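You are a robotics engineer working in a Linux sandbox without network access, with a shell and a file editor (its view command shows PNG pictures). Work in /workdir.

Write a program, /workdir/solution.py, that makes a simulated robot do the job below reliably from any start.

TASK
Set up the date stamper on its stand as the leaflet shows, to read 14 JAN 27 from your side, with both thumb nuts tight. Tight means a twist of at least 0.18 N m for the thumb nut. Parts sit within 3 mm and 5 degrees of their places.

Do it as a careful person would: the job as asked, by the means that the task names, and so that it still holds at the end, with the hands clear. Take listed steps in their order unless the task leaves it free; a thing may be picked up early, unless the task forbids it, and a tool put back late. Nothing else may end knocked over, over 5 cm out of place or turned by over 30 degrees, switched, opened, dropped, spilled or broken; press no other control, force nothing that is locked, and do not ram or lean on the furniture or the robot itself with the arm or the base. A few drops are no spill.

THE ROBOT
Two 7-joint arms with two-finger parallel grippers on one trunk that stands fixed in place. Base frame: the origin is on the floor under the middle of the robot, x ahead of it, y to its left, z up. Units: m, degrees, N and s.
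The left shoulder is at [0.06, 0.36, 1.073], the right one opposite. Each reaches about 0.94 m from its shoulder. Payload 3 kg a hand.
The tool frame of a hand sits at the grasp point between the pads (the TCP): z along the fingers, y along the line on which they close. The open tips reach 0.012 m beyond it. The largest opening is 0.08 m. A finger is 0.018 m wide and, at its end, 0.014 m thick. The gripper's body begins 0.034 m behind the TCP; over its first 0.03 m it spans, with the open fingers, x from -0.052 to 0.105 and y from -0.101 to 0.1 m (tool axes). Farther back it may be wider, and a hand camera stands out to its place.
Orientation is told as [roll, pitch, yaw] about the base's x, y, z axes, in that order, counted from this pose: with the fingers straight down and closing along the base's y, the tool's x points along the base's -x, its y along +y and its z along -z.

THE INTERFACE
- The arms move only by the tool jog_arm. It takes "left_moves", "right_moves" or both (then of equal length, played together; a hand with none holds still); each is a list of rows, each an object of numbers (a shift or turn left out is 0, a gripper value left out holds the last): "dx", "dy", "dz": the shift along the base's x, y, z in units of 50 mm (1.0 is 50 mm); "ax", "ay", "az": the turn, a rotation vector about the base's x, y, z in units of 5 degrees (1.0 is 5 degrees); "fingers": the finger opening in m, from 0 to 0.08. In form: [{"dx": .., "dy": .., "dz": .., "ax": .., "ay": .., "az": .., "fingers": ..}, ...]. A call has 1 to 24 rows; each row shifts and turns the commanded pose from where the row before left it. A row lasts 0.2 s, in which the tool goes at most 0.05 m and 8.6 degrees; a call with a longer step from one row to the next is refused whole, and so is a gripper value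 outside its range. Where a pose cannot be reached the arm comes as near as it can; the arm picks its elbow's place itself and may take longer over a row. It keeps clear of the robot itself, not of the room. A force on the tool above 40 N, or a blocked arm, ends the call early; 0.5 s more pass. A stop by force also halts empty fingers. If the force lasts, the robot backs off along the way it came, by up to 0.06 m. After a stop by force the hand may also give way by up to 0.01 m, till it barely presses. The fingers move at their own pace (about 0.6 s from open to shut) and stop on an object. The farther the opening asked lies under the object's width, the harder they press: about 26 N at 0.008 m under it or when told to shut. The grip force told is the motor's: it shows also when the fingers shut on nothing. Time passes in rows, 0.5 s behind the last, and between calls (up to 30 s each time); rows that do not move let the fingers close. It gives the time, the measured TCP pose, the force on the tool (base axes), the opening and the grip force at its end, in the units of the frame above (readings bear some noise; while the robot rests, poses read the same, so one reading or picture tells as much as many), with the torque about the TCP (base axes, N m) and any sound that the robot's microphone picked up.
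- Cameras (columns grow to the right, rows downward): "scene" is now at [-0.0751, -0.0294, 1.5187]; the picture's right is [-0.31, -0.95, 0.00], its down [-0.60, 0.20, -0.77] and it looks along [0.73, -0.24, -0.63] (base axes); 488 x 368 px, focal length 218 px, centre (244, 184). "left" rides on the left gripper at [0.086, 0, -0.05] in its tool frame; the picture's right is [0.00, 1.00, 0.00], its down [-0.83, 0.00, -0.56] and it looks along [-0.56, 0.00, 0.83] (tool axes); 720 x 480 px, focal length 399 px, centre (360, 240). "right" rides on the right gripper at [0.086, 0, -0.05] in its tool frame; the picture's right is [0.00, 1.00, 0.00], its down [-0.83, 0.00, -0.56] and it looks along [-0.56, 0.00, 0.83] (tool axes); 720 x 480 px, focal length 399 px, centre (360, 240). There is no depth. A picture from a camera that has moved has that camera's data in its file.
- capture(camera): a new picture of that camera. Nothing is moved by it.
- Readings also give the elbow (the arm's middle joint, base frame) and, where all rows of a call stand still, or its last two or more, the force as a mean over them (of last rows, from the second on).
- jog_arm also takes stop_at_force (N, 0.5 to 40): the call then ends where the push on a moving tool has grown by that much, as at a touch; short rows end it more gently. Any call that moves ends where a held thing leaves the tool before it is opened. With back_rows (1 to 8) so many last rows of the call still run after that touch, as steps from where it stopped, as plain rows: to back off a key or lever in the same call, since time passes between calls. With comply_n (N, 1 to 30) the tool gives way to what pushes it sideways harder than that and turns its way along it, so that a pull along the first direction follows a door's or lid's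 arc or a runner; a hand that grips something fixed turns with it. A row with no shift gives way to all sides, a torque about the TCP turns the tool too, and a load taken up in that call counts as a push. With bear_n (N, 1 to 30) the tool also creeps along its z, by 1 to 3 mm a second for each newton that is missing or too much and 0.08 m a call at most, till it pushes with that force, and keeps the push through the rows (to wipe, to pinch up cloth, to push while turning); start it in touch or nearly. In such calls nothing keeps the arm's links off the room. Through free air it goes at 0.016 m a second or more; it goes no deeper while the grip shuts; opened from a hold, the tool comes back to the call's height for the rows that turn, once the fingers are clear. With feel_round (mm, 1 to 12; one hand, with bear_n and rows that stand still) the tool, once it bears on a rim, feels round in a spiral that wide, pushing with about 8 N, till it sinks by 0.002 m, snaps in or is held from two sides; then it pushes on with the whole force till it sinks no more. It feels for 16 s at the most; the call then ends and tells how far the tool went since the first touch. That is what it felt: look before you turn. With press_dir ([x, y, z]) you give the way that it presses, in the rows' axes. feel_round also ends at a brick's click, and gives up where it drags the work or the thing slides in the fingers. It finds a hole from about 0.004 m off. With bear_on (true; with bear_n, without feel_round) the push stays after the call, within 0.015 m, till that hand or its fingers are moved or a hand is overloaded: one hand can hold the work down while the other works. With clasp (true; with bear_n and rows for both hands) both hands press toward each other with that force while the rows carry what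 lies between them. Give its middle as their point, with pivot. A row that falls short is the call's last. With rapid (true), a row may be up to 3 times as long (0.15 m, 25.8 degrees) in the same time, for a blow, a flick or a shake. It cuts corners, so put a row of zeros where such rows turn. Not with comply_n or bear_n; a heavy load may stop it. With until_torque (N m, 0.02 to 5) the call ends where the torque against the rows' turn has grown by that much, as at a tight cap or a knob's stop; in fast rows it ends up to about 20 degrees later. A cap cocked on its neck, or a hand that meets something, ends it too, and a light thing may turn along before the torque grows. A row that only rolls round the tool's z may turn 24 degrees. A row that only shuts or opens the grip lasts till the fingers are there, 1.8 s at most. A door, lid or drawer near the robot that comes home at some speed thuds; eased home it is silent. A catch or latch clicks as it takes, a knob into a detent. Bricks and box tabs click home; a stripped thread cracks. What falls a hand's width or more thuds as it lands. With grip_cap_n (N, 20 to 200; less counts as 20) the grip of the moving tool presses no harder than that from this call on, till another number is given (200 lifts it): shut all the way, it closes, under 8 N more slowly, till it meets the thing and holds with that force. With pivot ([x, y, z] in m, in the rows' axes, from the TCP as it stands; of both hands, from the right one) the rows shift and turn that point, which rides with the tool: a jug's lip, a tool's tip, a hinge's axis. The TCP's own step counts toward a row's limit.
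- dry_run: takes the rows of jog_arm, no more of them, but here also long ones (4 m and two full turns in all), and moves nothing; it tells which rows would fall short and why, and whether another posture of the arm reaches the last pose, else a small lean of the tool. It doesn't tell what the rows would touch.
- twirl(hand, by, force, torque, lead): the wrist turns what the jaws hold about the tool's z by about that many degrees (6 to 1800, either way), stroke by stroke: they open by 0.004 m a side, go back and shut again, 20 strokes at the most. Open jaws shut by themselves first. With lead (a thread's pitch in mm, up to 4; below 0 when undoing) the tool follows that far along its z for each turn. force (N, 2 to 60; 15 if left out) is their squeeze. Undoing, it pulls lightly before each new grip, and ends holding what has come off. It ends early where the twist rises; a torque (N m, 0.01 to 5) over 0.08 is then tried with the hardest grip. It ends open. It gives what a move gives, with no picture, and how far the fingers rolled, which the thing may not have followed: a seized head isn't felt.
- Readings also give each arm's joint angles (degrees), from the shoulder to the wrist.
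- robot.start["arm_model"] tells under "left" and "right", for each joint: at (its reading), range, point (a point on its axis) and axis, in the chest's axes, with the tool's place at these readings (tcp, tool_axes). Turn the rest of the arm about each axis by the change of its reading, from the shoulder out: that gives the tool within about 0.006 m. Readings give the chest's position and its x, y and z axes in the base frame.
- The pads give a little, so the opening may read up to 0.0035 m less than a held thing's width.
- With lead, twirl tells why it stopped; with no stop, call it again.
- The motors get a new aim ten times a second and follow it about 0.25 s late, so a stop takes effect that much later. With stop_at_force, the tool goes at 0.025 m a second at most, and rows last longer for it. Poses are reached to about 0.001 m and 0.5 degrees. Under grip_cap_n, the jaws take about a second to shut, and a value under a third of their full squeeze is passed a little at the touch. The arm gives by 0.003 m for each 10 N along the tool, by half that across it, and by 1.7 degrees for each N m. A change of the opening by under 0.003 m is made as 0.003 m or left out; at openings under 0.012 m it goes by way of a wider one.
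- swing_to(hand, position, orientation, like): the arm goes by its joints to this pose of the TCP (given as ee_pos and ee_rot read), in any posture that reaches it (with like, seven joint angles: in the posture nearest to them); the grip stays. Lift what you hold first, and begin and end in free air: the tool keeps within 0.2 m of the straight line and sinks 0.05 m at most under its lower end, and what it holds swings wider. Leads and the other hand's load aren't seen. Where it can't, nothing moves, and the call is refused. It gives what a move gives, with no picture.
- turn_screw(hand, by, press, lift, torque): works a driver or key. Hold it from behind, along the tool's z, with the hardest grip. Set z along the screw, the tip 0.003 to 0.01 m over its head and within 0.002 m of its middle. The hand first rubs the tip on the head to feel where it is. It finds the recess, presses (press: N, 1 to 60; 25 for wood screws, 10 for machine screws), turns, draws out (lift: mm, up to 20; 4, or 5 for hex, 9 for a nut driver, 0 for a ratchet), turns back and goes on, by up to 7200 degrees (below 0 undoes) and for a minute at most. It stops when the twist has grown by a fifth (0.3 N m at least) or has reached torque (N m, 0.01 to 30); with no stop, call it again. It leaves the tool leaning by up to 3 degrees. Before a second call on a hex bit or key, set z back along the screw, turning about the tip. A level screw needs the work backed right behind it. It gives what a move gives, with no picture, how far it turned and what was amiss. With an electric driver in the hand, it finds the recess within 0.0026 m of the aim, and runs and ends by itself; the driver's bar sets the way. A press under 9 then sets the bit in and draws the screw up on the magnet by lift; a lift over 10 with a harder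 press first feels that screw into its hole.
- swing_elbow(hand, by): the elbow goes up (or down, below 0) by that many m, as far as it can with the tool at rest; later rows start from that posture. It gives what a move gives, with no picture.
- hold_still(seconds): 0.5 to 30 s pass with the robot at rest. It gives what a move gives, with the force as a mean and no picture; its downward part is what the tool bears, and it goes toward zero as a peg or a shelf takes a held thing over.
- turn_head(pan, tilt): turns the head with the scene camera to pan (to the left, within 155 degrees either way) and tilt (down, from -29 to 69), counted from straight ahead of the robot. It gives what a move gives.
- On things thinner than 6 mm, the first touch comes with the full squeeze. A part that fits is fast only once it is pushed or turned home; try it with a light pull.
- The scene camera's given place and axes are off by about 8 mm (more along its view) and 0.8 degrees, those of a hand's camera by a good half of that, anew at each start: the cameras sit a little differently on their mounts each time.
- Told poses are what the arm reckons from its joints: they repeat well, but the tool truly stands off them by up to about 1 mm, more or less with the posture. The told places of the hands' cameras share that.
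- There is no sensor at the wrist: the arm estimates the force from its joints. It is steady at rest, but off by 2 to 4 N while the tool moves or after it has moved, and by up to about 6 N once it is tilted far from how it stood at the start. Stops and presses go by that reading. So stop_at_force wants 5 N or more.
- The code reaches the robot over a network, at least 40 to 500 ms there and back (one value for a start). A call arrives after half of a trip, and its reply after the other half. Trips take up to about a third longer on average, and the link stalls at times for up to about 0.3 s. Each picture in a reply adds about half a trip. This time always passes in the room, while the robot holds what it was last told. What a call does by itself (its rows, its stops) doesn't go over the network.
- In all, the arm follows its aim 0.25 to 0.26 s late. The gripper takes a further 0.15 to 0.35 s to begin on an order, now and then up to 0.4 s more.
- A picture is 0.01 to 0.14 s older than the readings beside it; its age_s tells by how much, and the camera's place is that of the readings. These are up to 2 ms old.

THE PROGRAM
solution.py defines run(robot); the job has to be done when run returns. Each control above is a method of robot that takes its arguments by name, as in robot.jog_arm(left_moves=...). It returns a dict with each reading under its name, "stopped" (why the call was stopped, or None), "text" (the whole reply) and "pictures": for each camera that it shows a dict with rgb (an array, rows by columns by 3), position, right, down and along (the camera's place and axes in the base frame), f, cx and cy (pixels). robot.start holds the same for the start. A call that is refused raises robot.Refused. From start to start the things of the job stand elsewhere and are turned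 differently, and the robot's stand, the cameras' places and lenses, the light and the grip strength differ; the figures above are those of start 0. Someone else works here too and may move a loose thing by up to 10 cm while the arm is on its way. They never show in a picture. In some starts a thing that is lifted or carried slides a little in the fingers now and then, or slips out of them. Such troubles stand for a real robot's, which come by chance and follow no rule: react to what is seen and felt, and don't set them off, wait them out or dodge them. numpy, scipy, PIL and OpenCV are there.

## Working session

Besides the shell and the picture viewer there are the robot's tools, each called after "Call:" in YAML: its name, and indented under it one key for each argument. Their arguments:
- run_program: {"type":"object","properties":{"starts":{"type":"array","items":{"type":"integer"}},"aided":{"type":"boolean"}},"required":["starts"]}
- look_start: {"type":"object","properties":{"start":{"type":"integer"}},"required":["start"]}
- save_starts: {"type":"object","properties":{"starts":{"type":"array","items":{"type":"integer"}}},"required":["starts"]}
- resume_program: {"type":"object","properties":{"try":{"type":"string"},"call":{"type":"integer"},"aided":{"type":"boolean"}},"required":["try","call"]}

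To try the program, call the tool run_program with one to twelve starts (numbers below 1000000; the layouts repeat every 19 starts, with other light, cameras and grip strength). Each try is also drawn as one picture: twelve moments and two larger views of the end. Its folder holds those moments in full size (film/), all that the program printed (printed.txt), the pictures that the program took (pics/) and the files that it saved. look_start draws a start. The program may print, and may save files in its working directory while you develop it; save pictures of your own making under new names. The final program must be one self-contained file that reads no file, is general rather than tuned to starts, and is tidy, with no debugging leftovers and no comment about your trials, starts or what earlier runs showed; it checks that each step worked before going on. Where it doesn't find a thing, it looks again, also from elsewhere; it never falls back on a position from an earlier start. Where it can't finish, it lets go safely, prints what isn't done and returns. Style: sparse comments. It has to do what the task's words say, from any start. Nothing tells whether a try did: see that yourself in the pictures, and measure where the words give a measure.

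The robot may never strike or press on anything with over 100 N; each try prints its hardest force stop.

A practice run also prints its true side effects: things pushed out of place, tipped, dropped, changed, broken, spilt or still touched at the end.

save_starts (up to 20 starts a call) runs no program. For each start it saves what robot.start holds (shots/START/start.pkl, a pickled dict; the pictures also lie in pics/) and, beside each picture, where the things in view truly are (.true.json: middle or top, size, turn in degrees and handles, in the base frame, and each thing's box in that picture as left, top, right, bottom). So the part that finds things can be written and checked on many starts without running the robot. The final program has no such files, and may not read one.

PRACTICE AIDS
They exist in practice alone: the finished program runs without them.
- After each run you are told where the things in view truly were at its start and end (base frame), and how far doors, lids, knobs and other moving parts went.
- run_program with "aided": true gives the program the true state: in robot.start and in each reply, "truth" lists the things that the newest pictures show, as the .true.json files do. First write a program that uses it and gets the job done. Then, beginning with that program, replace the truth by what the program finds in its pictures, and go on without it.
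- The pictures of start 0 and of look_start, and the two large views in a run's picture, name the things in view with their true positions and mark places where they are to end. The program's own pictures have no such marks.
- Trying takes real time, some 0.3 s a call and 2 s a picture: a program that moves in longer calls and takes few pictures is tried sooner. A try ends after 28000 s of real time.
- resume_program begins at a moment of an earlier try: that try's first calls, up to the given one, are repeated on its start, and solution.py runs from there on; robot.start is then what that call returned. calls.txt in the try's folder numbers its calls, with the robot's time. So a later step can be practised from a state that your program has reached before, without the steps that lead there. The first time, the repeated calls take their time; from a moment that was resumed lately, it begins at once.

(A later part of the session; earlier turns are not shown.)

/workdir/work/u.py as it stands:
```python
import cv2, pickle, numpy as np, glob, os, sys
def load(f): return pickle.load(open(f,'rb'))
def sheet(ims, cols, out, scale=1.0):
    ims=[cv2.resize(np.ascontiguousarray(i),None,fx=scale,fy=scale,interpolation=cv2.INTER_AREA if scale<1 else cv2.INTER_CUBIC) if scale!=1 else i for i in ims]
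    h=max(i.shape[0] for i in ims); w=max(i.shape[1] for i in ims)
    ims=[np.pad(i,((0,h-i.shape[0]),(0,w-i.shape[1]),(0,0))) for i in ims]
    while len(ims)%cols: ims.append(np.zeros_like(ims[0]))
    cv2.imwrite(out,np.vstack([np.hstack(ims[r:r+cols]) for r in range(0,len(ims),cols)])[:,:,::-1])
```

```bash
cd /workdir/work; cat src/c_fit.py src/d_find.py
```

```text
# ---------------------------------------------------------------- pictures and edge fitting

TOOL_DOWN = pose(pitch=180)
CAMERA_MOUNT = pose((0.086, 0, -0.05), roll=-34.29, yaw=90)
MOUNT_SPREADS = [10, 10, 10, 0.45, 0.45, 0.45]


class View:
    """A hand camera's picture. All views share `mount` and `white`, so that calibrating corrects them all."""

    def __init__(self, picture, tool, opening, mount=CAMERA_MOUNT, white=None, held=()):
        self.rgb = np.asarray(picture['rgb'])
        self.image = cv2.GaussianBlur(self.rgb.astype(np.float32), (0, 0), 0.6)
        self.f = picture['f']
        self.centre = np.array([picture['cx'], picture['cy']]) - 0.5
        self.size = np.array(self.rgb.shape[1::-1])
        self.tool, self.opening, self.mount, self.white, self.held = tool, opening, mount, white, list(held)
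        self.colours = {}
        grey = self.rgb.mean(2).astype(np.float32)
        self.grain = max(0.5, 1.5 * float(np.median(abs(grey - cv2.blur(grey, (5, 5))))))

    @property
    def camera(self):
        return self.tool @ self.mount

    @property
    def eye(self):
        return self.camera[:3, 3]

    def pixels(self, seen):
        return self.centre + self.f * seen[..., :2] / np.maximum(seen[..., 2:], 1e-3)

    def project(self, points):
        return self.pixels(apply(inverse(self.camera), points))

    def scale(self, point):
        """Pixels to the millimetre at that point."""
        return self.f * MM / np.linalg.norm(point - self.eye)

    def inside(self, uv, margin=2):
        return ((uv >= margin) & (uv <= self.size - 1 - margin)).all(-1)

    def sample(self, uv, image=None):
        flat = uv.reshape(-1, *uv.shape[-2:]) if uv.ndim > 2 else uv[None]
        out = cv2.remap(self.image if image is None else image, flat.astype(np.float32), None, cv2.INTER_LINEAR,
                        borderMode=cv2.BORDER_REPLICATE)
        return out.reshape(uv.shape[:-1] + out.shape[2:])

    def own_bodies(self):
        return [(shape, self.tool @ T) for shape, T in finger_bodies(self.opening) + self.held]

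    def clear(self):
        """1 where the picture shows the room, 0 on the hand and its load."""
        mask = np.pad(np.ones(self.size[::-1] - 12, np.float32), 6)
        for shape, T in self.own_bodies():
            boxes = [list(itertools.product(*box)) for box in shape.boxes] if shape is PAD else [shape.skin]
            for points in boxes:
                cv2.fillConvexPoly(mask, cv2.convexHull(self.project(apply(T, points)).astype(np.int32)), 0)
        return mask

    def colour(self, name):
        if name not in self.colours:
            self.colours[name] = colour_match(self.image / self.white, name)
        return self.colours[name]

    def visible(self, points, bodies):
        eye = self.eye
        keep = self.inside(self.project(points))
        for shape, T in bodies:
            back = inverse(T)
            local, local_eye = apply(back, points), apply(back, eye)
            ray = unit(local - local_eye)
            near = keep & (np.linalg.norm(np.cross(ray, shape.middle - local_eye), axis=1) < shape.radius + MM)
            if near.any():
                keep[near] = ~shape.hides(local[near], local_eye)
        return keep

    def edges(self, shape, T, others=()):
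        edges = shape.outline(apply(inverse(T), self.eye))
        return Edges(self, edges[self.visible(apply(T, edges[:, :3]), [(shape, T), *others, *self.own_bodies()])])


class Edges:
    """Edge points of a body, and the edges that lie near them in a view."""

    def __init__(self, view, edges):
        self.view, self.points, self.along = view, edges[:, :3], edges[:, 3:]

    def search(self, to_camera, reach):
        view = self.view
        self.uv = view.pixels(apply(to_camera, self.points))
        along = unit(view.pixels(apply(to_camera, self.points + 0.1 * MM * self.along)) - self.uv)
        self.normal = along[:, ::-1] * (-1, 1)
        self.offsets = np.zeros((len(self.uv), 1))
        self.weights = np.zeros((len(self.uv), 1))
        if not len(self.uv):
            return self
        across = np.arange(-int(reach) - 2, int(reach) + 3.0)
        uv = (self.uv[:, None, None] + np.arange(-3, 4.0, 1.5)[:, None, None] * along[:, None, None]
              + across[:, None] * self.normal[:, None, None])
        profile = view.sample(uv).mean(1)
        slope = np.linalg.norm(profile[:, 2:] - profile[:, :-2], axis=2) / (2 * np.sqrt(3))
        a, b, c = slope[:, :-2], slope[:, 1:-1], slope[:, 2:]
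        self.offsets = across[2:-2] + np.clip(0.5 * (a - c) / np.minimum(a - 2 * b + c, -1e-6), -0.5, 0.5)
        strength = np.maximum(b - 0.3 * view.grain - 0.3, 0)
        self.weights = np.where((b >= a) & (b > c), strength / (strength + 1.5 + 0.02 * profile.mean(2)[:, 2:-2]), 0)
        return self

    def match(self, to_camera, width):
        """Per edge point: the distance in pixels from its likeliest picture edge, and that edge's weight."""
        moved = ((self.view.pixels(apply(to_camera, self.points)) - self.uv) * self.normal).sum(1)
        errors = moved[:, None] - self.offsets
        weights = self.weights * np.exp(-0.5 * (errors / width) ** 2)
        rows, best = np.arange(len(moved)), weights.argmax(1)
        return errors[rows, best], weights[rows, best]

    def jacobian(self, to_camera):
        """How the errors change with the twelve entries of to_camera."""
        seen = apply(to_camera, self.points)
        g = np.c_[self.normal, -(self.normal * seen[:, :2]).sum(1) / seen[:, 2]] * self.view.f / seen[:, 2:]
        return (g[:, :, None] * np.c_[self.points, np.ones(len(seen))][:, None]).reshape(-1, 12)


def align(edge_sets, transforms, x, spreads, widths):
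    """Moves x until the edges, placed in their cameras by transforms(x), lie on the pictures' edges.

    spreads tell how far each unknown is expected to lie from zero."""
    x = np.array(x, float)
    stiffness = 1 / np.square(spreads)
    for width in widths:
        for edges, T in zip(edge_sets, transforms(x)):
            edges.search(T, 2.5 * width + 1)
        for _ in range(3):
            now = np.array(transforms(x))
            change = np.array([np.array(transforms(x + 0.01 * e)) - now for e in np.eye(len(x))]) / 0.01
            H, g = np.diag(stiffness), stiffness * x
            for k, edges in enumerate(edge_sets):
                errors, weights = edges.match(now[k], width)
                J = edges.jacobian(now[k]) @ change[:, k, :3].reshape(-1, 12).T
                weights = weights / max(width, 1.0) ** 2
                H, g = H + (J.T * weights) @ J, g + J.T @ (weights * errors)
            x -= np.linalg.solve(H, g)
    return x



def finger_bodies(opening):
    return [(PAD, pose((0, opening / 2, 0))), (PAD, pose((0, -opening / 2, 0), yaw=180))]


def pad_edges(views):
    """The outline of the dark finger pads, in the median of pictures taken with one opening."""
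    first = views[0]
    picture = dict(rgb=np.median([v.rgb for v in views], 0), f=first.f, cx=first.centre[0] + 0.5, cy=first.centre[1] + 0.5)
    lines = [((10.01, 8.83, -4.7), (10.01, 8.83, 8)), ((9, 7.77, -5.68), (-6.3, 7.77, -5.68)),
             ((-7.29, 1, -5.68), (-7.29, 6.8, -5.68)), ((8, 2, 10.69), (8, 7.8, 10.69))]
    lines = np.array(lines) + (0, first.opening / 2 / MM, 0)
    outline = Shape(lines=np.r_[lines, lines * (1, -1, 1)], plain=[(0, 1, 0, 1, -200, -199)], step=0.6)
    return Edges(View(picture, np.eye(4), first.opening), outline.edges)


def seat_camera(pads):
    """Shift and turn of the camera on its mount (mm, degrees), told by where the pads show."""
    grey = pads.view.image.mean(2)
    dark = grey < 0.45 * np.median(grey)
    away = (ndimage.distance_transform_edt(dark) + ndimage.distance_transform_edt(~dark)).astype(np.float32)
    shifts = np.stack(np.meshgrid(*[np.arange(-n, n + 1, 2.0) for n in (20, 20, 36)]), -1).reshape(-1, 3)
    uv = pads.view.pixels(apply(inverse(CAMERA_MOUNT), pads.points[::3]) - shifts[:, None] * MM)
    misfit = np.where(pads.view.inside(uv), np.minimum(pads.view.sample(uv, away), 10), 6).mean(1)
    x = np.r_[CAMERA_MOUNT[:3, :3] @ shifts[misfit.argmin()], 0, 0, 0]
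    return align([pads], lambda x: [inverse(nudged(CAMERA_MOUNT, x))], x, MOUNT_SPREADS, (4, 3, 2, 1))


# ---------------------------------------------------------------- finding things

CELL, BORDER = 0.002, 120
SURE, LIKELY = 0.5, 0.36
FLAT = (4, 4, 0.02, 0.02, 0.02, 6)
ASKEW = (4, 4, 4, 8, 8, 8)


class Body:
    def __init__(self, kind, T, score=1.0):
        self.kind, self.T, self.score = kind, T, score

    @property
    def middle(self):
        return apply(self.T, self.kind.shape.middle)

    @property
    def solid(self):
        return self.kind.shape, self.T


def colour_match(rgb, name):
    """How well colours, given in parts of the table's, agree with a named colour: 0 to 1."""
    r, g, b = np.moveaxis(rgb, -1, 0)
    u, v = (2 * r - g - b) / 6 ** 0.5, (g - b) / 2 ** 0.5
    values = np.degrees(np.arctan2(v, u)), np.hypot(u, v) / (r + g + b + 0.06), (r + g + b) / 3
    match = 1
    for value, (low, high), soft in zip(values, COLOURS[name], (6, 0.05, 0.16)):
        match = match * np.clip(0.5 + np.minimum(value - low, high - value) / soft, 0, 1)
    return match.astype(np.float32)


class Sweep:
    """What the views agree on at any height over a patch of the table, as maps with rows along x."""

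    def __init__(self, views, low, high):
        self.low = np.array(low, float)
        self.size = np.ceil((np.array(high) - low) / CELL).astype(int)
        self.points = self.low + np.moveaxis(np.indices(self.size), 0, -1) * CELL
        self.views, self.cache = views, {}
        self.nearness = [(0.09 / (np.square(self.points - v.eye[:2]).sum(2) + 0.06)).astype(np.float32) ** 3 for v in views]

    def warp(self, view, image, z, fine=1):
        step, corner = CELL / fine, self.low - CELL * (fine - 1) / (2 * fine)
        lens = np.array([[view.f, 0, view.centre[0]], [0, view.f, view.centre[1]], [0, 0, 1]])
        H = lens @ inverse(view.camera)[:3] @ np.array([[0, step, corner[0]], [step, 0, corner[1]], [0, 0, z], [0, 0, 1]])
        return cv2.warpPerspective(image, H, tuple(self.size[::-1] * fine), flags=cv2.INTER_LINEAR | cv2.WARP_INVERSE_MAP)

    def edge_maps(self, view, z):
        image = self.warp(view, view.image, z, fine=2)
        gx, gy = [cv2.Sobel(image, -1, 1 - k, k, scale=1 / 8) for k in (1, 0)]
        third = np.full((1, 3), 1 / 3)
        xx, yy, xy, light = [cv2.transform(a, third) for a in (gx * gx, gy * gy, gx * gy, image)]
        scale = xx + yy + (0.6 + 0.3 * view.grain + 0.025 * light) ** 2
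        maps = cv2.GaussianBlur(cv2.merge([(yy - xx) / scale, -2 * xy / scale]), (0, 0), 0.9)
        return cv2.resize(maps, tuple(self.size[::-1]), interpolation=cv2.INTER_AREA)

    def level(self, name, z):
        """Maps of a colour, or for 'edges' of the cosine and sine of twice their direction."""
        step = CELL if name == 'edges' else 3 * CELL
        key = name, round(z / step)
        if key not in self.cache:
            z, total, weight = key[1] * step, 0, 0.03
            for view, nearness in zip(self.views, self.nearness):
                trust = self.warp(view, view.clear, z) * nearness
                maps = self.edge_maps(view, z) if name == 'edges' else self.warp(view, view.colour(name), z)[..., None]
                total, weight = total + np.moveaxis(maps, 2, 0) * trust, weight + trust
            self.cache[key] = np.pad(total / weight, ((0, 0), (BORDER, BORDER), (BORDER, BORDER)))
        return self.cache[key]

    def gather(self, name, points, weights):
        total = np.zeros(self.size, np.float32)
        for (i, j), z, factors in zip(np.round(points[:, :2] / CELL).astype(int) + BORDER, points[:, 2], weights):
            for image, factor in zip(self.level(name, z), factors):
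                cv2.scaleAdd(image[i:i + self.size[0], j:j + self.size[1]], float(factor), total, total)
        return total / len(points)

    def guesses(self, kind, rest, yaws, z, allowed, count):
        """The likeliest poses of a thing that rests at height z."""
        shape, above = kind.shape, apply(inverse(rest), 9 * UP)
        edges = shape.outline(above)
        edges = edges[~shape.hides(edges[:, :3], above) & (abs(edges[:, 3:] @ rest[2, :3]) < 0.3)
                      & (apply(rest, edges[:, :3])[:, 2] < 0.09)]
        edges = edges[np.linspace(0, len(edges) - 1, min(len(edges), 110)).astype(int)]
        centred = shifted(rest, (*-apply(rest, edges[:, :3].mean(0))[:2], z))
        best, best_yaw = np.zeros(self.size, np.float32), np.zeros(self.size)
        for yaw in yaws:
            T = pose(yaw=yaw) @ centred
            angle = 2 * np.arctan2(edges[:, 3:] @ T[1, :3], edges[:, 3:] @ T[0, :3])
            score = self.gather('edges', apply(T, edges[:, :3]), np.c_[np.cos(angle), np.sin(angle)])
            score *= np.minimum(2 * self.gather(kind.colour, apply(T, kind.paint[::3]), np.ones((20, 1))), 1)
            best_yaw[score > best] = yaw
            np.maximum(best, score, out=best)
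        best *= allowed
        peaks = np.argwhere((best == ndimage.maximum_filter(best, 7)) & (best > max(0.02, 0.4 * best.max())))
        peaks = sorted(map(tuple, peaks), key=lambda p: -best[p])[:count]
        return [pose((*self.points[p], 0), yaw=best_yaw[p]) @ centred for p in peaks]


def views_of(body, views, most=4):
    seeing = [v for v in views if v.inside(v.project(body.middle), -v.f * body.kind.shape.radius)]
    return sorted(seeing, key=lambda v: np.linalg.norm(v.eye - body.middle) + (not v.visible(body.middle[None], v.own_bodies())[0]))[:most]


def fitted(body, views, others, spreads=FLAT, slack=3.0, axes=np.eye(4)):
    """The body, moved onto its edges in the views and scored. It may begin about `slack` mm off."""
    shape, T = body.solid
    views = views_of(body, views)
    sets = [e for e in (v.edges(shape, T, others) for v in views) if len(e.points) > 8]
    if not sets:
        return Body(body.kind, T, 0.0)
    cameras, start = [inverse(e.view.camera) @ axes for e in sets], inverse(axes) @ T
    widths = np.geomspace(max(1.5, slack * sets[0].view.scale(body.middle)), 1, 5)
    x = align(sets, lambda x: cameras @ nudged(start, x, shape.middle), np.zeros(6), spreads, widths)
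    return scored(Body(body.kind, axes @ nudged(start, x, shape.middle)), views, others)


def scored(body, views, others):
    """Scores a body by the share of its edges that show, and by its colour."""
    edges, colours = [[0]], [[0]]
    for view in views:
        T, width = inverse(view.camera) @ body.T, max(1.2, 0.5 * view.scale(body.middle))
        edges.append(view.edges(*body.solid, others).search(T, 3 * width).match(T, width)[1])
        paint = apply(body.T, body.kind.paint)
        paint = paint[view.visible(paint, [*others, *view.own_bodies()])]
        if len(paint):
            colours.append(view.sample(view.project(paint), view.colour(body.kind.colour)))
    edges, colours = np.concatenate(edges), np.concatenate(colours)
    body.score = edges.sum() / (len(edges) + 10) * (min(1.0, colours.mean() / 0.5) if len(colours) > 10 else 1)
    return body


def legibility(body, views, others):
    """Correlation of what shows on top of a block with the lettering that it should bear; middling if the top is hidden."""
    points, found, weights = apply(body.T, body.kind.letters), [0.62], [1e-3]
    for view in views_of(body, views):
        keep = view.visible(points, [*others, *view.own_bodies()])
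        facing = unit(view.eye - points[0]) @ body.T[:3, 2]
        if keep.mean() > 0.7 and facing > 0.25:
            found.append(np.corrcoef(view.sample(view.project(points[keep])).min(1), body.kind.ink[keep])[0, 1])
            weights.append(facing ** 2)
    return np.average(np.nan_to_num(found), weights=weights)


def read(body, views, others):
    """Turns a standing block the way that its lettering runs, and weighs its score by how well that reads."""
    if body.kind.ink is None or tilt_of(body.T) > 45:
        return body
    turned = [Body(body.kind, body.T @ pose(yaw=a)) for a in (0, 90, 180, 270)]
    best = max(turned, key=lambda b: round(legibility(b, views, others), 2))
    best = fitted(best, views, others, slack=0.7)
    best.score *= np.clip((legibility(best, views, others) - 0.3) / 0.4, 0, 1.3)
    return best
```

```bash
cd /workdir/work; cat src/e_scene.py src/f_plan.py lib.py show.py
```

```text
# ---------------------------------------------------------------- the scene

KINDS = {'leaflet': LEAFLET, 'stand': STAND, 'board': BOARD, 'frame': FRAME, 'handle': HANDLE, 'day': DAY, 'month': MONTH,
         'first nut': NUT, 'second nut': NUT, 'spare day': SPARES[0], 'spare month': SPARES[1], 'year': YEAR,
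         'spare year': SPARES[2]}
BLOCKS, NUTS = ('day', 'month', 'year'), ('first nut', 'second nut')

# In the leaflet's order: each part's base, its places on that, and its height over them where it first meets the base (mm).
Seat = collections.namedtuple('Seat', 'base places entry')
SEATS = {'frame': Seat('stand', [(0, 0, 29.7)], 6),
         **{name: Seat('frame', [(x, 0, -4.3)], 18.3) for name, x in zip(BLOCKS, (-29.5, 0, 29.5))},
         'handle': Seat('frame', [(0, 0, 26.7)], 17.3),
         **{name: Seat('frame', [(x, 0, 32.3) for x in STUDS], 11.7) for name in NUTS}}
THREAD_START = 7 * MM
WORKPLACE = np.array([(0.5, -0.84), (1.02, 0.2)])


class Relief:
    """The height of the table and the things on it, cell by cell."""
    LOW, SIZE = np.array([0.2, -1.1]), (520, 780)
    POINTS = LOW + np.moveaxis(np.indices(SIZE), 0, -1) * CELL

    def __init__(self, table, solids, margin=0.0, clutter=None):
        self.z = np.full(self.SIZE, table, np.float32)
        if clutter is not None:
            self.z[clutter] += 45 * MM
        # To the left lies another workplace, which is kept clear of.
        self.z += (self.POINTS[..., 1] > 0.14) * np.clip(1.8 * (self.POINTS[..., 0] - 0.79), 0.02, 0.27)
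        for shape, T in solids:
            points = apply(T, shape.cloud)
            np.maximum.at(self.z, self.cells(points), points[:, 2].astype(np.float32))
        self.z = grown(self.z, margin)

    @classmethod
    def cells(cls, points):
        return tuple(np.clip(((points[..., k] - cls.LOW[k]) / CELL + 0.5).astype(np.int32), 0, cls.SIZE[k] - 1) for k in (0, 1))

    def gap(self, points):
        return (points[..., 2] - self.z[self.cells(points)]).min(-1)


def grown(image, margin):
    size = 2 * int(round(margin / CELL)) + 1
    return cv2.dilate(image.astype(np.float32), cv2.getStructuringElement(cv2.MORPH_ELLIPSE, (size, size)))


class Scene:
    def __init__(self):
        self.table, self.front = 0.73, 0.0
        self.bodies = {}
        self.doubted = []
        self.clutter = np.zeros(Relief.SIZE, bool)

    def solids(self, *without):
        return [body.solid for name, body in self.bodies.items() if name not in without]

    def relief(self, margin, *without, cautious=False):
        return Relief(self.table, self.solids(*without), margin, self.clutter if cautious else None)

    def goals(self, name, turns=None):
        """The poses in which a part counts as seated, with the date reading from the robot's side."""
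        base = self.bodies[SEATS[name].base].T
        base = base @ pose(yaw=180) if base[1, 0] > 0 else base
        turns = turns or {FRAME: (0, 180), HANDLE: (0, 180), NUT: range(0, 360, 15)}.get(KINDS[name], (0,))
        goals = [base @ pose(np.multiply(place, MM), yaw=yaw) for place in SEATS[name].places for yaw in turns]
        rivals = [self.bodies[n].middle for n in NUTS if name in NUTS and n != name and n in self.bodies]
        return [T for T in goals if all(np.linalg.norm(T[:2, 3] - p[:2]) > 6 * MM for p in rivals)]

    def sits(self, name):
        base = SEATS[name].base
        if name not in self.bodies or base not in self.bodies or base in SEATS and not self.sits(base):
            return False
        T = self.bodies[name].T
        for goal in self.goals(name):
            off = (T - goal)[:3, 3]
            if name in NUTS:
                off[2] -= np.clip(off[2], 0, THREAD_START)
            if np.linalg.norm(off) < 2.8 * MM and angle_between(T, goal) < (11 if name in NUTS else 4):
                return True
        return False

    def judged(self, name, T, views, slack=3.0, floor=None):
        """The thing fitted to the views from about T on: level as it is, or askew where that is clearly better."""
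        others = self.solids(name)
        body = fitted(Body(KINDS[name], T), views, others, slack=slack)
        if body.score < 0.6 * LIKELY:
            return body
        if floor is not None:
            askew = fitted(body, views, others, ASKEW, slack=2)
            if askew.score > body.score + 0.1 and floor.gap(apply(askew.T, body.kind.shape.skin)) < 2 * MM:
                body = askew
        return read(body, views, others)

    def confirm(self, name, views, slack=3.0, least=LIKELY, askew=False):
        """Corrects the pose of a thing, and of what sits on it, if it shows about where it is believed to be."""
        old = self.bodies[name]
        body = self.judged(name, old.T, views, slack, self.relief(0, name) if askew else None)
        log('    confirm', name, body.score, (body.T - old.T)[:3, 3] / MM, angle_between(body.T, old.T))  #dbg
        if body.score < least:
            return False
        if name in ('stand', 'frame') and angle_between(body.T, old.T) < 20:
            for part in [part for part in SEATS if self.sits(part)]:
                self.bodies[part] = Body(KINDS[part], body.T @ inverse(old.T) @ self.bodies[part].T)
        self.bodies[name] = body
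        return True

    def search(self, name, sweep, hints=(), plainly=False):
        """Looks for a thing at the hinted poses, then all over: plainly standing on the table, or in any way that it can rest."""
        kind, floor = KINDS[name], self.relief(0, name)
        ground = floor.z[Relief.cells(sweep.points)]
        levels = [self.table] + [T[2, 3] + shape.boxes[0, 2, 1] for shape, T in self.solids(name)
                                 if shape in (BOARD.shape, STAND.shape, FRAME.shape) and kind.shape.radius < 0.09]

        def rounds():
            yield hints
            for (rest, period), z in list(itertools.product(kind.rests, levels))[:1 if plainly else None]:
                allowed = grown(abs(ground - z) < 2 * MM, 4 * MM) * (sweep.points[..., 0] > self.front)
                yaws = np.arange(-120, -60, 1.5) if kind is LEAFLET else np.arange(0, period, min(12, 0.17 / kind.shape.radius))
                yield sweep.guesses(kind, rest, yaws, z, allowed, 8) if allowed.any() else []

        def merit(body):
            return body.score * 0.8 ** sum(np.linalg.norm(body.middle - p) < 6 * MM for p in self.doubted)

        best = Body(kind, np.eye(4), 0.0)
        for guesses in rounds():
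            for T in guesses:
                body = self.judged(name, T, sweep.views, 8 if kind is LEAFLET else 3, None if plainly else floor)
                if body.score >= LIKELY and merit(body) > merit(best) and not self.overlaps(body, name):
                    best = body
            if merit(best) > SURE:
                break
        self.bodies.pop(name, None)
        if best.score:
            self.bodies[name] = best

    def overlaps(self, body, name):
        points = apply(body.T, np.r_[body.kind.shape.skin, body.kind.paint])
        return points[:, 2].min() < self.table - 3 * MM or any(
            np.linalg.norm(apply(T, shape.middle) - body.middle) < 8 * MM
            or shape.distance(apply(inverse(T), points)).min() < -3 * MM for shape, T in self.solids(name))

    def take_stock(self, views, held=None):
        """Keeps the things that still show where they were, and searches for the others."""
        sweep, known = Sweep(views, *WORKPLACE), dict(self.bodies)
        covered = [name for name in BLOCKS if self.sits(name)]
        for name in known:
            doubted = any(np.linalg.norm(known[name].middle - p) < 6 * MM for p in self.doubted)
            if name == held or doubted or not self.confirm(name, views, least=SURE):
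                del self.bodies[name]
        for name in KINDS:
            if name in covered and self.sits('handle'):
                self.bodies[name] = Body(KINDS[name], self.goals(name)[0])
            if name in self.bodies or name == held:
                continue
            hints = [known[name].T] if name in known else []
            if name in SEATS and SEATS[name].base in self.bodies and known:
                heights = np.linspace(0, THREAD_START, 4) if name in NUTS else [0]
                hints += [shifted(T, z * UP) for T in self.goals(name, (0,)) for z in heights]
            self.search(name, sweep, hints)
        self.find_clutter(sweep)

    def find_front(self, sweep):
        across = sweep.level('edges', self.table)[0, BORDER:-BORDER, BORDER:-BORDER].mean(1)
        self.front = sweep.low[0] + CELL * across[:int(0.17 / CELL)].argmin()

    def find_clutter(self, sweep):
        """Marks what has not the table's colour and is none of the known things."""
        plain = sweep.level('grey', self.table)[0, BORDER:-BORDER, BORDER:-BORDER] > 0.2
        self.clutter[Relief.cells(sweep.points)] = ndimage.binary_opening(~plain, iterations=3)
        self.clutter &= (self.relief(14 * MM).z < self.table + MM) & (Relief.POINTS[..., 0] > self.front + 0.01)

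    def free_spots(self, name, near, shoulders, count=4):
        """Roomy places on the table, well within reach, to put a thing down."""
        points = Relief.POINTS
        free = (self.relief(0, name, cautious=True).z < self.table + MM) & (points[..., 0] > self.front + 0.01)
        free &= points[..., 1] > WORKPLACE[0, 1] + 0.08
        room = ndimage.distance_transform_edt(free) * CELL
        merit = np.minimum(room, KINDS[name].shape.radius + 0.03)
        merit -= 0.02 * np.linalg.norm(points - near[:2], axis=2)
        merit[room < 0.025] = -1
        for shoulder in shoulders:
            merit[np.linalg.norm(points - shoulder[:2], axis=2) > (0.74 if shoulder[1] < 0 else 0.84)] = -1
        spots = []
        while len(spots) < count and merit.max() > -1:
            spots.append(points[np.unravel_index(merit.argmax(), merit.shape)])
            merit[np.linalg.norm(points - spots[-1], axis=2) < 0.06] = -1
        return spots


def calibrate(scene, views, pads, x):
    """Fits the camera's seat, the table's height and the things' places to all views at once."""
    names = [name for name in scene.bodies if name != 'leaflet']
    sets = [(k, view.edges(*scene.bodies[name].solid, scene.solids(name)))
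            for k, name in enumerate(names) for view in views_of(scene.bodies[name], views, 5)]
    sets = [(k, edges) for k, edges in sets if len(edges.points) > 8]

    def places(x):
        return [nudged(scene.bodies[name].T, (dx, dy, x[6], 0, 0, yaw)) for name, (dx, dy, yaw) in zip(names, x[7:].reshape(-1, 3))]

    def transforms(x):
        camera, bodies = inverse(nudged(CAMERA_MOUNT, x)), places(x)
        return [camera] + [camera @ inverse(edges.view.tool) @ bodies[k] for k, edges in sets]

    x = align([pads] + [edges for _, edges in sets], transforms, np.r_[x, np.zeros(1 + 3 * len(names))],
              MOUNT_SPREADS + [5] + [3] * 3 * len(names), (3, 2, 1.5, 1, 1))
    for name, T in zip(names, places(x)):
        scene.bodies[name].T = T
    scene.table += x[6] * MM
    return nudged(CAMERA_MOUNT, x)


def table_colour(views, table):
    grid = np.stack(np.meshgrid(np.arange(0.6, 0.8, 0.01), np.arange(-0.75, 0.1, 0.01), [table]), -1).reshape(-1, 3)
    colours = np.vstack([v.sample(v.project(grid[v.visible(grid, v.own_bodies())])) for v in views])
    light = colours.mean(1, keepdims=True) + 1
    return np.median(colours / light, 0) * np.median(light)


# ---------------------------------------------------------------- planning grasps

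FINGER = Shape(plain=[(-9.5, 9.5, 0, 15, -6, 12), (-10, 10, 3, 21, -14, -6), (-11, 11, 6, 29, -34, -14)]).surface(6 * MM)
PALM = Shape(plain=[(-24, 24, -103, 103, -46, -34), (-33, 33, -103, 103, -80, -46), (-54, -33, -16, 16, -82, -42),
                    (66, 111, -21, 21, -77, -38)]).surface(7 * MM)
PALM = PALM[(PALM[:, 2] > -0.076) & ((abs(PALM[:, 1]) < 0.102) | (PALM[:, 2] > -0.05))]
BALL = unit(np.array([p for p in itertools.product((-1, 0, 1), repeat=3) if p[2] < 0], float))
ANGLES, STEPS = np.arange(0, 360, 5), np.arange(-6, 7)
LEAST_GAP = 5 * MM


class Arm:
    """What an arm can reach, and how far its hand stays from things."""

    def __init__(self, side):
        self.side, self.sign = side, 1 if side == 'left' else -1
        self.shoulder = np.array([0.06, 0.36 * self.sign, 1.073])
        self.refused = []

    def wrist(self, tools):
        z = tools[..., :3, 2]
        behind = tools[..., :3, 3] - 0.207 * z
        inward = self.shoulder - behind
        return behind + 0.088 * unit(inward - (inward * z).sum(-1, keepdims=True) * z)

    def twist(self, tools):
        """About how far the last joint stands from the middle of its range."""
        inward = self.wrist(tools) - tools[..., :3, 3]
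        return wrap(heading([(inward * tools[..., :3, k]).sum(-1) for k in (0, 1)]) + 45 * self.sign)

    def angles(self, tool):
        """The tool's lean from straight down as a rotation vector, and its yaw within the range of the last joint."""
        lean = unit(np.cross(-UP, tool[:3, 2])) * (180 - tilt_of(tool))
        rough = heading(tool[:3, 3] - self.shoulder) - 45 * self.sign + self.twist(tool)
        yaw = heading(Rotation.from_rotvec(-lean, degrees=True).apply(tool[:3, 1])) - 90
        return np.r_[lean, rough + wrap(yaw - rough)]

    def strain(self, tools):
        """0 where a pose is easily reached, growing toward the arm's limits and endless beyond."""
        stretch, off = np.linalg.norm(self.wrist(tools) - self.shoulder, axis=-1), abs(self.twist(tools))
        strain = np.maximum(stretch - 0.695, 0) / 0.006 + np.maximum(off - 135, 0) / 8
        strain[(stretch > 0.717) | (off > 157)] = np.inf
        for T in self.refused:
            strain[(abs(tools[:, :3, :3] - T[:3, :3]).max((1, 2)) < 0.13) & (abs(tools[:, :3, 3] - T[:3, 3]).max(1) < 0.03)] = np.inf
        return strain

    def gaps(self, tools, opening, reliefs, load=np.zeros((0, 3))):
        """For each relief and pose of the tool, by how much the hand and its load pass over."""
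        finger = FINGER + (0, opening / 2, 0)
        points = np.r_[PALM, finger, finger * (1, -1, 1), load].astype(np.float32)
        gaps = []
        for some in np.array_split(tools.astype(np.float32), len(tools) // 300 + 1):
            placed = points @ some[:, :3, :3].transpose(0, 2, 1) + some[:, None, :3, 3]
            placed = np.concatenate([placed, self.wrist(some)[:, None] + 0.07 * BALL], 1, dtype=np.float32)
            cells = Relief.cells(placed)
            gaps.append([(placed[..., 2] - relief.z[cells]).min(-1) for relief in reliefs])
        return np.concatenate(gaps, 1)

    def path(self, start, end, step=0.045, turn_step=8.0):
        """Poses from start (left out) to end, turning the way that the wrist allows."""
        a, b = [np.r_[T[:3, 3], self.angles(T)] for T in (start, end)]
        count = max(np.linalg.norm((b - a)[:3]) / step, 1.15 * np.linalg.norm((b - a)[3:]) / turn_step, 1)
        poses = []
        for x in np.linspace(a, b, int(np.ceil(count)) + 1)[1:]:
            T = pose(x[:3], yaw=x[6]) @ TOOL_DOWN
            T[:3, :3] = Rotation.from_rotvec(x[3:6], degrees=True).as_matrix() @ T[:3, :3]
            poses.append(T)
        return poses

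    def free_arc(self, point, opening, relief):
        """The upright tool at that point, turned so that it can roll far clockwise, and by how many degrees."""
        tools = np.array([pose(point, yaw=-yaw) @ TOOL_DOWN for yaw in ANGLES])
        free = np.isfinite(self.strain(tools)) & (abs(self.twist(tools)) < 145) & (self.gaps(tools, opening, [relief])[0] > 4.5 * MM)
        runs = [np.argmin(np.roll(free, -k)) for k in range(len(free))]
        arc = min(5 * (max(runs) - 1), 180)
        return tools[(np.argmax(runs) + (max(runs) - 1 - arc // 5) // 2) % len(tools)], arc


class Grasps:
    """Poses of the tool in a thing's frame: all round each axis on which the fingers may close.

    An axis is (the pads' middle in mm, roll, yaw, width in mm, cost of assembling with it held from straight above)."""

    def __init__(self, setback, axes):
        rows = [(pose(np.multiply(middle, MM), roll=roll, yaw=yaw) @ TOOL_DOWN @ pose(yaw=flip) @ pose(pitch=angle)
                 @ pose((0, 0, -setback * MM)), width * MM, np.inf if angle else cost)
                for middle, roll, yaw, width, cost in axes for flip in (0, 180) for angle in ANGLES]
        self.poses, self.widths, self.final = map(np.array, zip(*rows))

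    def costs(self, arm, places, reliefs):
        """The cost of each grasp on the thing at each of the places."""
        tools = np.array(places)[:, None] @ self.poses
        costs = np.full(tools.shape[:2], np.inf)
        usable = (tools[..., 2, 2] < -0.4) & (abs(tools[..., 2, 1]) < 0.2)
        if usable.any():
            costs[usable] = arm.strain(tools[usable]) + np.degrees(np.arccos(np.clip(-tools[usable][:, 2, 2], -1, 1))) / 15
        for width in np.unique(self.widths):
            chosen = np.isfinite(costs) & (self.widths == width)
            if chosen.any():
                tight, wide = arm.gaps(tools[chosen], width + 2 * LEAST_GAP, reliefs)
                costs[chosen] += np.where(tight > 1.2 * MM, 2 * (wide < 0) + np.clip(1 - tight / 0.005, 0, 1), np.inf)
        return costs

    def turned(self, steps):
        """For each grasp, the one that lies so many steps farther round its axis."""
        return np.roll(np.arange(len(self.poses)).reshape(-1, len(ANGLES)), -steps, 1).ravel()


def block_grasps(length):
    return Grasps(7.4, [((0, 0, 24.6), 0, 0, 20.7, 0), ((0, 0, 24.6), 0, 90, length, np.inf),
                        ((0, 0, 18), 0, 0, 20.7, np.inf), ((0, 0, 15.5), 90, 0, 31, np.inf)])


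GRASPS = {
    FRAME: Grasps(8, [((x, 0, 7), 0, 0, 40, abs(x) / 10) for x in (0, -15, 15, -30, 30)]),
    DAY: block_grasps(21.6), MONTH: block_grasps(30.7), YEAR: block_grasps(21.6),
    HANDLE: Grasps(5, [((0, 0, 40), 0, yaw, 31.6, abs(yaw - 90) / 45) for yaw in range(0, 180, 10)]),
    NUT: Grasps(9.1, [((0, 0, 8.4), 0, yaw, 26, 0) for yaw in range(0, 180, 15)] + [((0, 0, 6.2), 90, 0, 12.4, np.inf)])}


Move = collections.namedtuple('Move', 'cost arm grasp width place tool final')


def resting_places(scene, name, arms, rests, relief):
    shape, places = KINDS[name].shape, []
    spots = scene.free_spots(name, scene.bodies[name].middle, [arm.shoulder for arm in arms])
    for spot, (rest, period), half in itertools.product(spots, rests, (0, 180)):
        if period == 360 or not half:
            rest = rest @ pose(yaw=half)
            rest = shifted(rest, (*-apply(rest, shape.middle)[:2], 0))
            places += [pose((*spot, scene.table), yaw=yaw) @ rest for yaw in range(0, 360, 30)]
    skins = [apply(T, shape.skin) for T in places]
    return [T for T, skin in zip(places, skins) if relief.gap(skin) > -MM and skin[:, 0].min() > scene.front]


def plan_move(scene, name, goals, main, helper, direct=True):
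    """The next move that brings a part to one of its goals, by way of other places on the table where it must."""
    body = scene.bodies[name]
    grasps = GRASPS[body.kind]
    reliefs = scene.relief(2 * MM, name), scene.relief(8 * MM, name, cautious=True)
    here = {arm: grasps.costs(arm, [body.T], reliefs)[0] for arm in (main, helper)}
    there = grasps.costs(main, goals, reliefs) + grasps.final
    total = here[main] + there
    if direct and np.isfinite(total).any():
        k, g = np.unravel_index(total.argmin(), total.shape)
        return Move(total.min(), main, grasps.poses[g], grasps.widths[g], goals[k], goals[k] @ grasps.poses[g], True)
    turned = np.array([grasps.turned(steps) for steps in STEPS])
    for rests in body.kind.rests[:1], body.kind.rests:
        moves = []
        for arm in main, helper:
            places = resting_places(scene, name, {main, arm}, rests, reliefs[1]) if np.isfinite(here[arm]).any() else []
            if not places:
                continue
            taking = grasps.costs(main, places, reliefs)
            # A thing that is let go off its rest settles by itself: onto its side from far, onto its foot from near.
            limits = [6 if 45 < tilt_of(T) < 135 and body.kind.ink is not None else 2 for T in places]
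            settling = np.where(abs(STEPS[:, None]) <= limits, 2 * abs(STEPS[:, None]), np.inf)
            onward = there.min(0)
            for giver in main, main, arm:
                leaving = taking if giver is main else grasps.costs(giver, places, reliefs) + 3
                via = leaving[:, turned].swapaxes(0, 1) + (settling + (taking + onward).min(1) + 10)[..., None]
                onward = np.minimum(onward, via.min((0, 1)))
            total = via + here[arm]
            steps, k, g = np.unravel_index(total.argmin(), total.shape)
            tool = places[k] @ grasps.poses[turned[steps, g]]
            moves.append(Move(total.min(), arm, grasps.poses[g], grasps.widths[g], places[k], tool, False))
        if any(np.isfinite(move.cost) for move in moves):
            return min(moves, key=lambda move: move.cost)
    return None
from u import *
import time
for f in sorted(glob.glob('/workdir/work/src/*.py')): exec(compile(open(f).read(),f,'exec'))
np.set_printoptions(precision=2,suppress=True,linewidth=170)
def mkview(d,mount,white=None):
    T=np.eye(4); T[:3,:3]=d['R']; T[:3,3]=d['p']
    return View(d['pic'],T,d.get('w',0.08),mount,white)
def draw(view,sets,s=3,gain=1,flip=True,size=500):
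    uv=np.vstack([e.uv for e in sets])
    lo=np.maximum(uv.min(0)-10,0).astype(int); hi=np.minimum(uv.max(0)+10,view.size).astype(int)
    s=min(s,size/(hi-lo).max())
    im=np.clip(cv2.resize(view.rgb[lo[1]:hi[1],lo[0]:hi[0]].astype(np.uint8),None,fx=s,fy=s,interpolation=cv2.INTER_CUBIC)*float(gain),0,255).astype(np.uint8)
    for e in sets:
        w=(e.weights*np.exp(-0.5*e.offsets**2)).max(1)
        for p,wi in zip(e.uv,w):
            q=((p-lo+0.5)*s-0.5)*16
            cv2.circle(im,(int(q[0]),int(q[1])),14,(0,255,0) if wi>0.25 else (255,0,255),-1,cv2.LINE_AA,4)
    return im[::-1,::-1] if flip else im
def truth_of(s):
    out=[]
    for f in glob.glob(f'/workdir/shots/{s%19}/pics/*.true.json'):
        import json
        j=json.load(open(f)); j=j['things'] if isinstance(j,dict) and 'things' in j else j
        for t in j:
            if not any(o['name']==t['name'] and o['centre']==t['centre'] for o in out): out.append(t)
    return out

def table_white(V):
    g=np.stack(np.meshgrid(np.arange(.6,.8,.01),np.arange(-.75,0.1,.01),[.73]),-1).reshape(-1,3)
    W=np.vstack([v.sample(v.project(g[v.visible(g,v.own_bodies())])) for v in V]); b=W.mean(1,keepdims=True)+1
    return (np.median(W/b,0)*np.median(b)).astype(np.float32)
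def log(*a): print(*a)
def get(run,k):
    d=load(f'/workdir/runs/{run}/v{k:03d}.pkl'); v=mkview(d,d['mount'],d['white']); j=d['job']
    sc=Scene(); sc.table=j['table']; sc.front=j['front']; sc.bodies={n:Body(KINDS[n],T) for n,T in j['bodies'].items()}
    if j['held']: v.held=[(KINDS[j['held']].shape,j['load'])]; sc.bodies.pop(j['held'],None)
    return d,v,j,sc
from lib import *
run=sys.argv[1]; ks=list(map(int,sys.argv[2:]))
ims=[]
for k in ks:
    d=load(f'/workdir/runs/{run}/v{k:03d}.pkl'); im=np.ascontiguousarray(d['pic']['rgb'][::-1,::-1]).astype(np.uint8)
    cv2.putText(im,f'v{k}',(5,470),0,1,(255,255,0),2); ims.append(im)
n=len(ims); sheet(ims,1 if n==1 else 2 if n<=4 else 3,'v0.png',1 if n==1 else 0.85 if n<=4 else 0.6)
```

```bash
cd /workdir; ls runs; cat runs/017_start0/printed.txt | cut -c1-220 | head -90; grep -n "" runs/017_start0/calls.txt | sed -n 1,5p; wc -l runs/017_start0/calls.txt
```

```text
002_start0
003_start17
004_start0
004_start19
005_start19
006_start19
007_start19
008_start12
008_start13
008_start16
008_start17
008_start2
008_start4
009_start0
010_start0
011_start0
012_start0
013_start0
014_start0
015_start0
016_start0
017_start0
v7 right camera [-0.37  2.97 -1.05  0.42 -0.15 -0.38] [110.73 111.28 102.46]
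v7 table 729.22 front 0.55 leaflet 0.69; stand 0.59; board 0.59; frame 0.66; handle 0.61; day 0.83; month 0.66; first nut 0.68; second nut 0.64; spare day 0.69; spare month 0.78; year 0.76; spare year 0.76;
v7 FRAME 0.40 right lean 0.01 0.01 seat
v8     confirm frame 0.72 [-0.23  0.26  0.  ] 0.11
v9     confirm frame 0.69 [-0.02 -0.24 -0.03] 0.04
v9   grip 39.80 26.30 [ 0.   0.2 -0.9]
v10   in hand 0.70 [-0.    0.08 -0.25] 0.28
v11     held 0.71 0.71 [-0.12 -0.04 -0.04] 0.37
v12     held 0.76 0.76 [0.05 0.01 0.02] 0.10
v12     confirm stand 0.58 [ 0.05 -0.47 -0.01] 0.05
v13     held 0.77 0.77 [ 0.01 -0.01  0.03] 0.05
v13     confirm stand 0.62 [-0.24  0.08 -0.02] 0.03
v13   sunk [ 0.13 -0.11  0.03] [ 1.   0.5 -2.4]
v14     confirm frame 0.69 [0.25 0.28 0.02] 0.13
v14 DAY 13.33 right lean 20.00 20.00 [ 0.66 -0.23  0.73]
v15     confirm day 0.80 [ 0.31 -0.38  0.  ] 0.10
v16     confirm day 0.76 [-0.05  0.06  0.01] 0.30
v16   grip 21.40 25.70 [ 1.2  0.7 -0.5]
v17   in hand 0.56 [-0.01 -0.06 -0.23] 0.60
v18     held 0.61 0.62 [ 0.07 -0.01 -0.06] 0.37
v18   down [0.2  0.67 0.33] [0.3 1.7 3.8]
v19     confirm day 0.72 [0.14 0.02 0.  ] 0.20
v19 DAY 0.66 right lean 0.00 0.01 seat
v20     confirm day 0.85 [ 0.13  0.25 -0.01] 0.12
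v21     confirm day 0.84 [-0.17  0.32 -0.  ] 0.06
v21   grip 20.30 25.80 [ 0.6  0.1 -1.4]
v22   in hand 0.55 [ 0.23 -0.16  0.31] 0.22
v23     held 0.64 0.55 [ 2.83  0.03 -1.16] 7.29
v24     held 0.63 0.58 [ 2.39 -0.03 -1.01] 6.61
v24     confirm frame 0.75 [-0.15 -0.13  0.01] 0.03
v25     held 0.61 0.58 [ 2.44  0.1  -1.03] 6.33
v25     confirm frame 0.75 [ 0.27 -0.09  0.02] 0.01
v25   sunk [0.35 0.28 0.72] [ 1.6  0.8 -1.2]
v26     confirm day 0.96 [0.44 1.   0.  ] 0.10
v26 MONTH 0.66 right lean 0.00 0.02 seat
v27     confirm month 0.79 [ 0.17  0.26 -0.01] 0.46
v28     confirm month 0.22 [-1.44 -0.29  0.02] 0.11
Looking again: the month is not where it was
v28 SURPRISE the month is not where it was
v28   short by [-0.9  0.1  1.7] 0.42 [-28.6, 18.7, 8.2, 108.4, -7.4, 64.3, -17.0] 
v32   short by [-1.4  0.3  0.5] 0.32 [8.7, 40.5, 19.5, 74.7, -13.4, 67.4, 29.1] 
v36     confirm leaflet 0.72 [ 0.65 -0.06  0.01] 0.08
v36     confirm stand 0.57 [0.26 0.48 0.02] 0.10
v36     confirm board 0.63 [ 0.01 -0.05 -0.  ] 0.09
v36     confirm handle 0.59 [0.13 0.18 0.01] 0.03
v36     confirm first nut 0.70 [-0.    0.35  0.  ] 0.01
v36     confirm second nut 0.63 [0.05 0.17 0.01] 4.68
v36     confirm spare day 0.74 [-0.03  0.04 -0.  ] 0.23
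v36     confirm spare month 0.84 [ 0.25 -0.09  0.01] 0.35
v36     confirm year 0.75 [ 0.31 -0.15  0.01] 0.23
v36     confirm spare year 0.74 [ 0.09 -0.16  0.01] 0.51
v36     confirm frame 0.71 [-0.08 -0.2   0.02] 0.14
v36     confirm day 0.98 [-0.03 -1.11  0.01] 0.63
v36 table 729.22 front 0.55 leaflet 0.72; stand 0.57; board 0.63; handle 0.59; first nut 0.70; second nut 0.63; spare day 0.74; spare month 0.84; year 0.75; spare year 0.74; frame 0.71; day 0.98; month 0.66;
v36 MONTH 0.66 right lean 0.01 0.02 seat
v37     confirm month 0.76 [ 0.2  0.1 -0. ] 0.21
v38     confirm month 0.84 [-0.11 -0.13 -0.  ] 0.02
v38   grip 20.40 25.90 [ 0.6  0.1 -0.8]
v39   in hand 0.58 [-0.03  0.02  0.39] 0.12
v40     held 0.64 0.56 [ 2.66  0.1  -1.46] 4.49
v41     held 0.63 0.58 [ 2.41  0.11 -1.4 ] 4.12
v41     confirm frame 0.69 [-0.23 -0.02  0.01] 0.04
v42     held 0.58 0.58 [ 2.32  0.27 -1.34] 4.24
v42     confirm frame 0.71 [-0.08 -0.11  0.  ] 0.01
v42   sunk [ 0.38 -0.78  0.59] [ 0.5 -0.1  1.4]
v43     confirm month 0.80 [ 0.33 -0.04  0.01] 0.35
v43 YEAR 2.66 right lean 0.00 0.02 seat
v44     confirm year 0.91 [-0.11  0.1  -0.  ] 0.39
v45     confirm year 0.88 [-0.1   0.14 -0.  ] 0.28
v45   grip 20.30 26.20 [0.8 0.6 1.8]
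v46   in hand 0.59 [ 0.06 -0.14  0.42] 1.27
v47     held 0.61 0.61 [-0.03 -0.02 -0.08] 0.28
v48     held 0.54 0.51 [ 2.25  0.18 -0.86] 5.01
v48     confirm frame 0.71 [ 0.32 -0.5   0.01] 0.26
v49     held 0.55 0.50 [ 1.96  0.1  -0.59] 4.58
v49     confirm frame 0.76 [ 0.06 -0.09  0.01] 0.02
v49   sunk [-0.28  0.14  0.57] [-0.8  1.6 -0.5]
v50     confirm year 0.93 [-0.66  0.83  0.  ] 0.12
v50 HANDLE 0.00 right lean 0.01 0.01 seat
v51     confirm handle 0.74 [-0.33 -0.23  0.  ] 0.02
v52     confirm handle 0.76 [-0.08  0.34  0.02] 0.03
v52   grip 30.70 26.10 [ 2.2  1.2 -0.6]
v53   in hand 0.78 [-0.1   0.1  -0.14] 0.45
v54     held 0.72 0.72 [ 0.2  -0.   -0.22] 0.22
v55     held 0.69 0.69 [ 0.08  0.06 -0.17] 0.16
v55     confirm frame 0.73 [-0.42 -0.01  0.01] 0.19
v56     held 0.69 0.70 [ 0.11 -0.01 -0.12] 0.04
v56     confirm frame 0.74 [ 0.14  0.18 -0.  ] 0.04
v56   sunk [ 0.78 -0.62  0.55] [1.6 1.  1. ]
v57     confirm handle 0.68 [ 0.27 -0.76  0.01] 0.03
1:1 3.3 s jog_arm
2:2 4.6 s jog_arm
3:3 7.1 s jog_arm
4:4 7.3 s capture
5:5 9.7 s jog_arm
281 runs/017_start0/calls.txt
```

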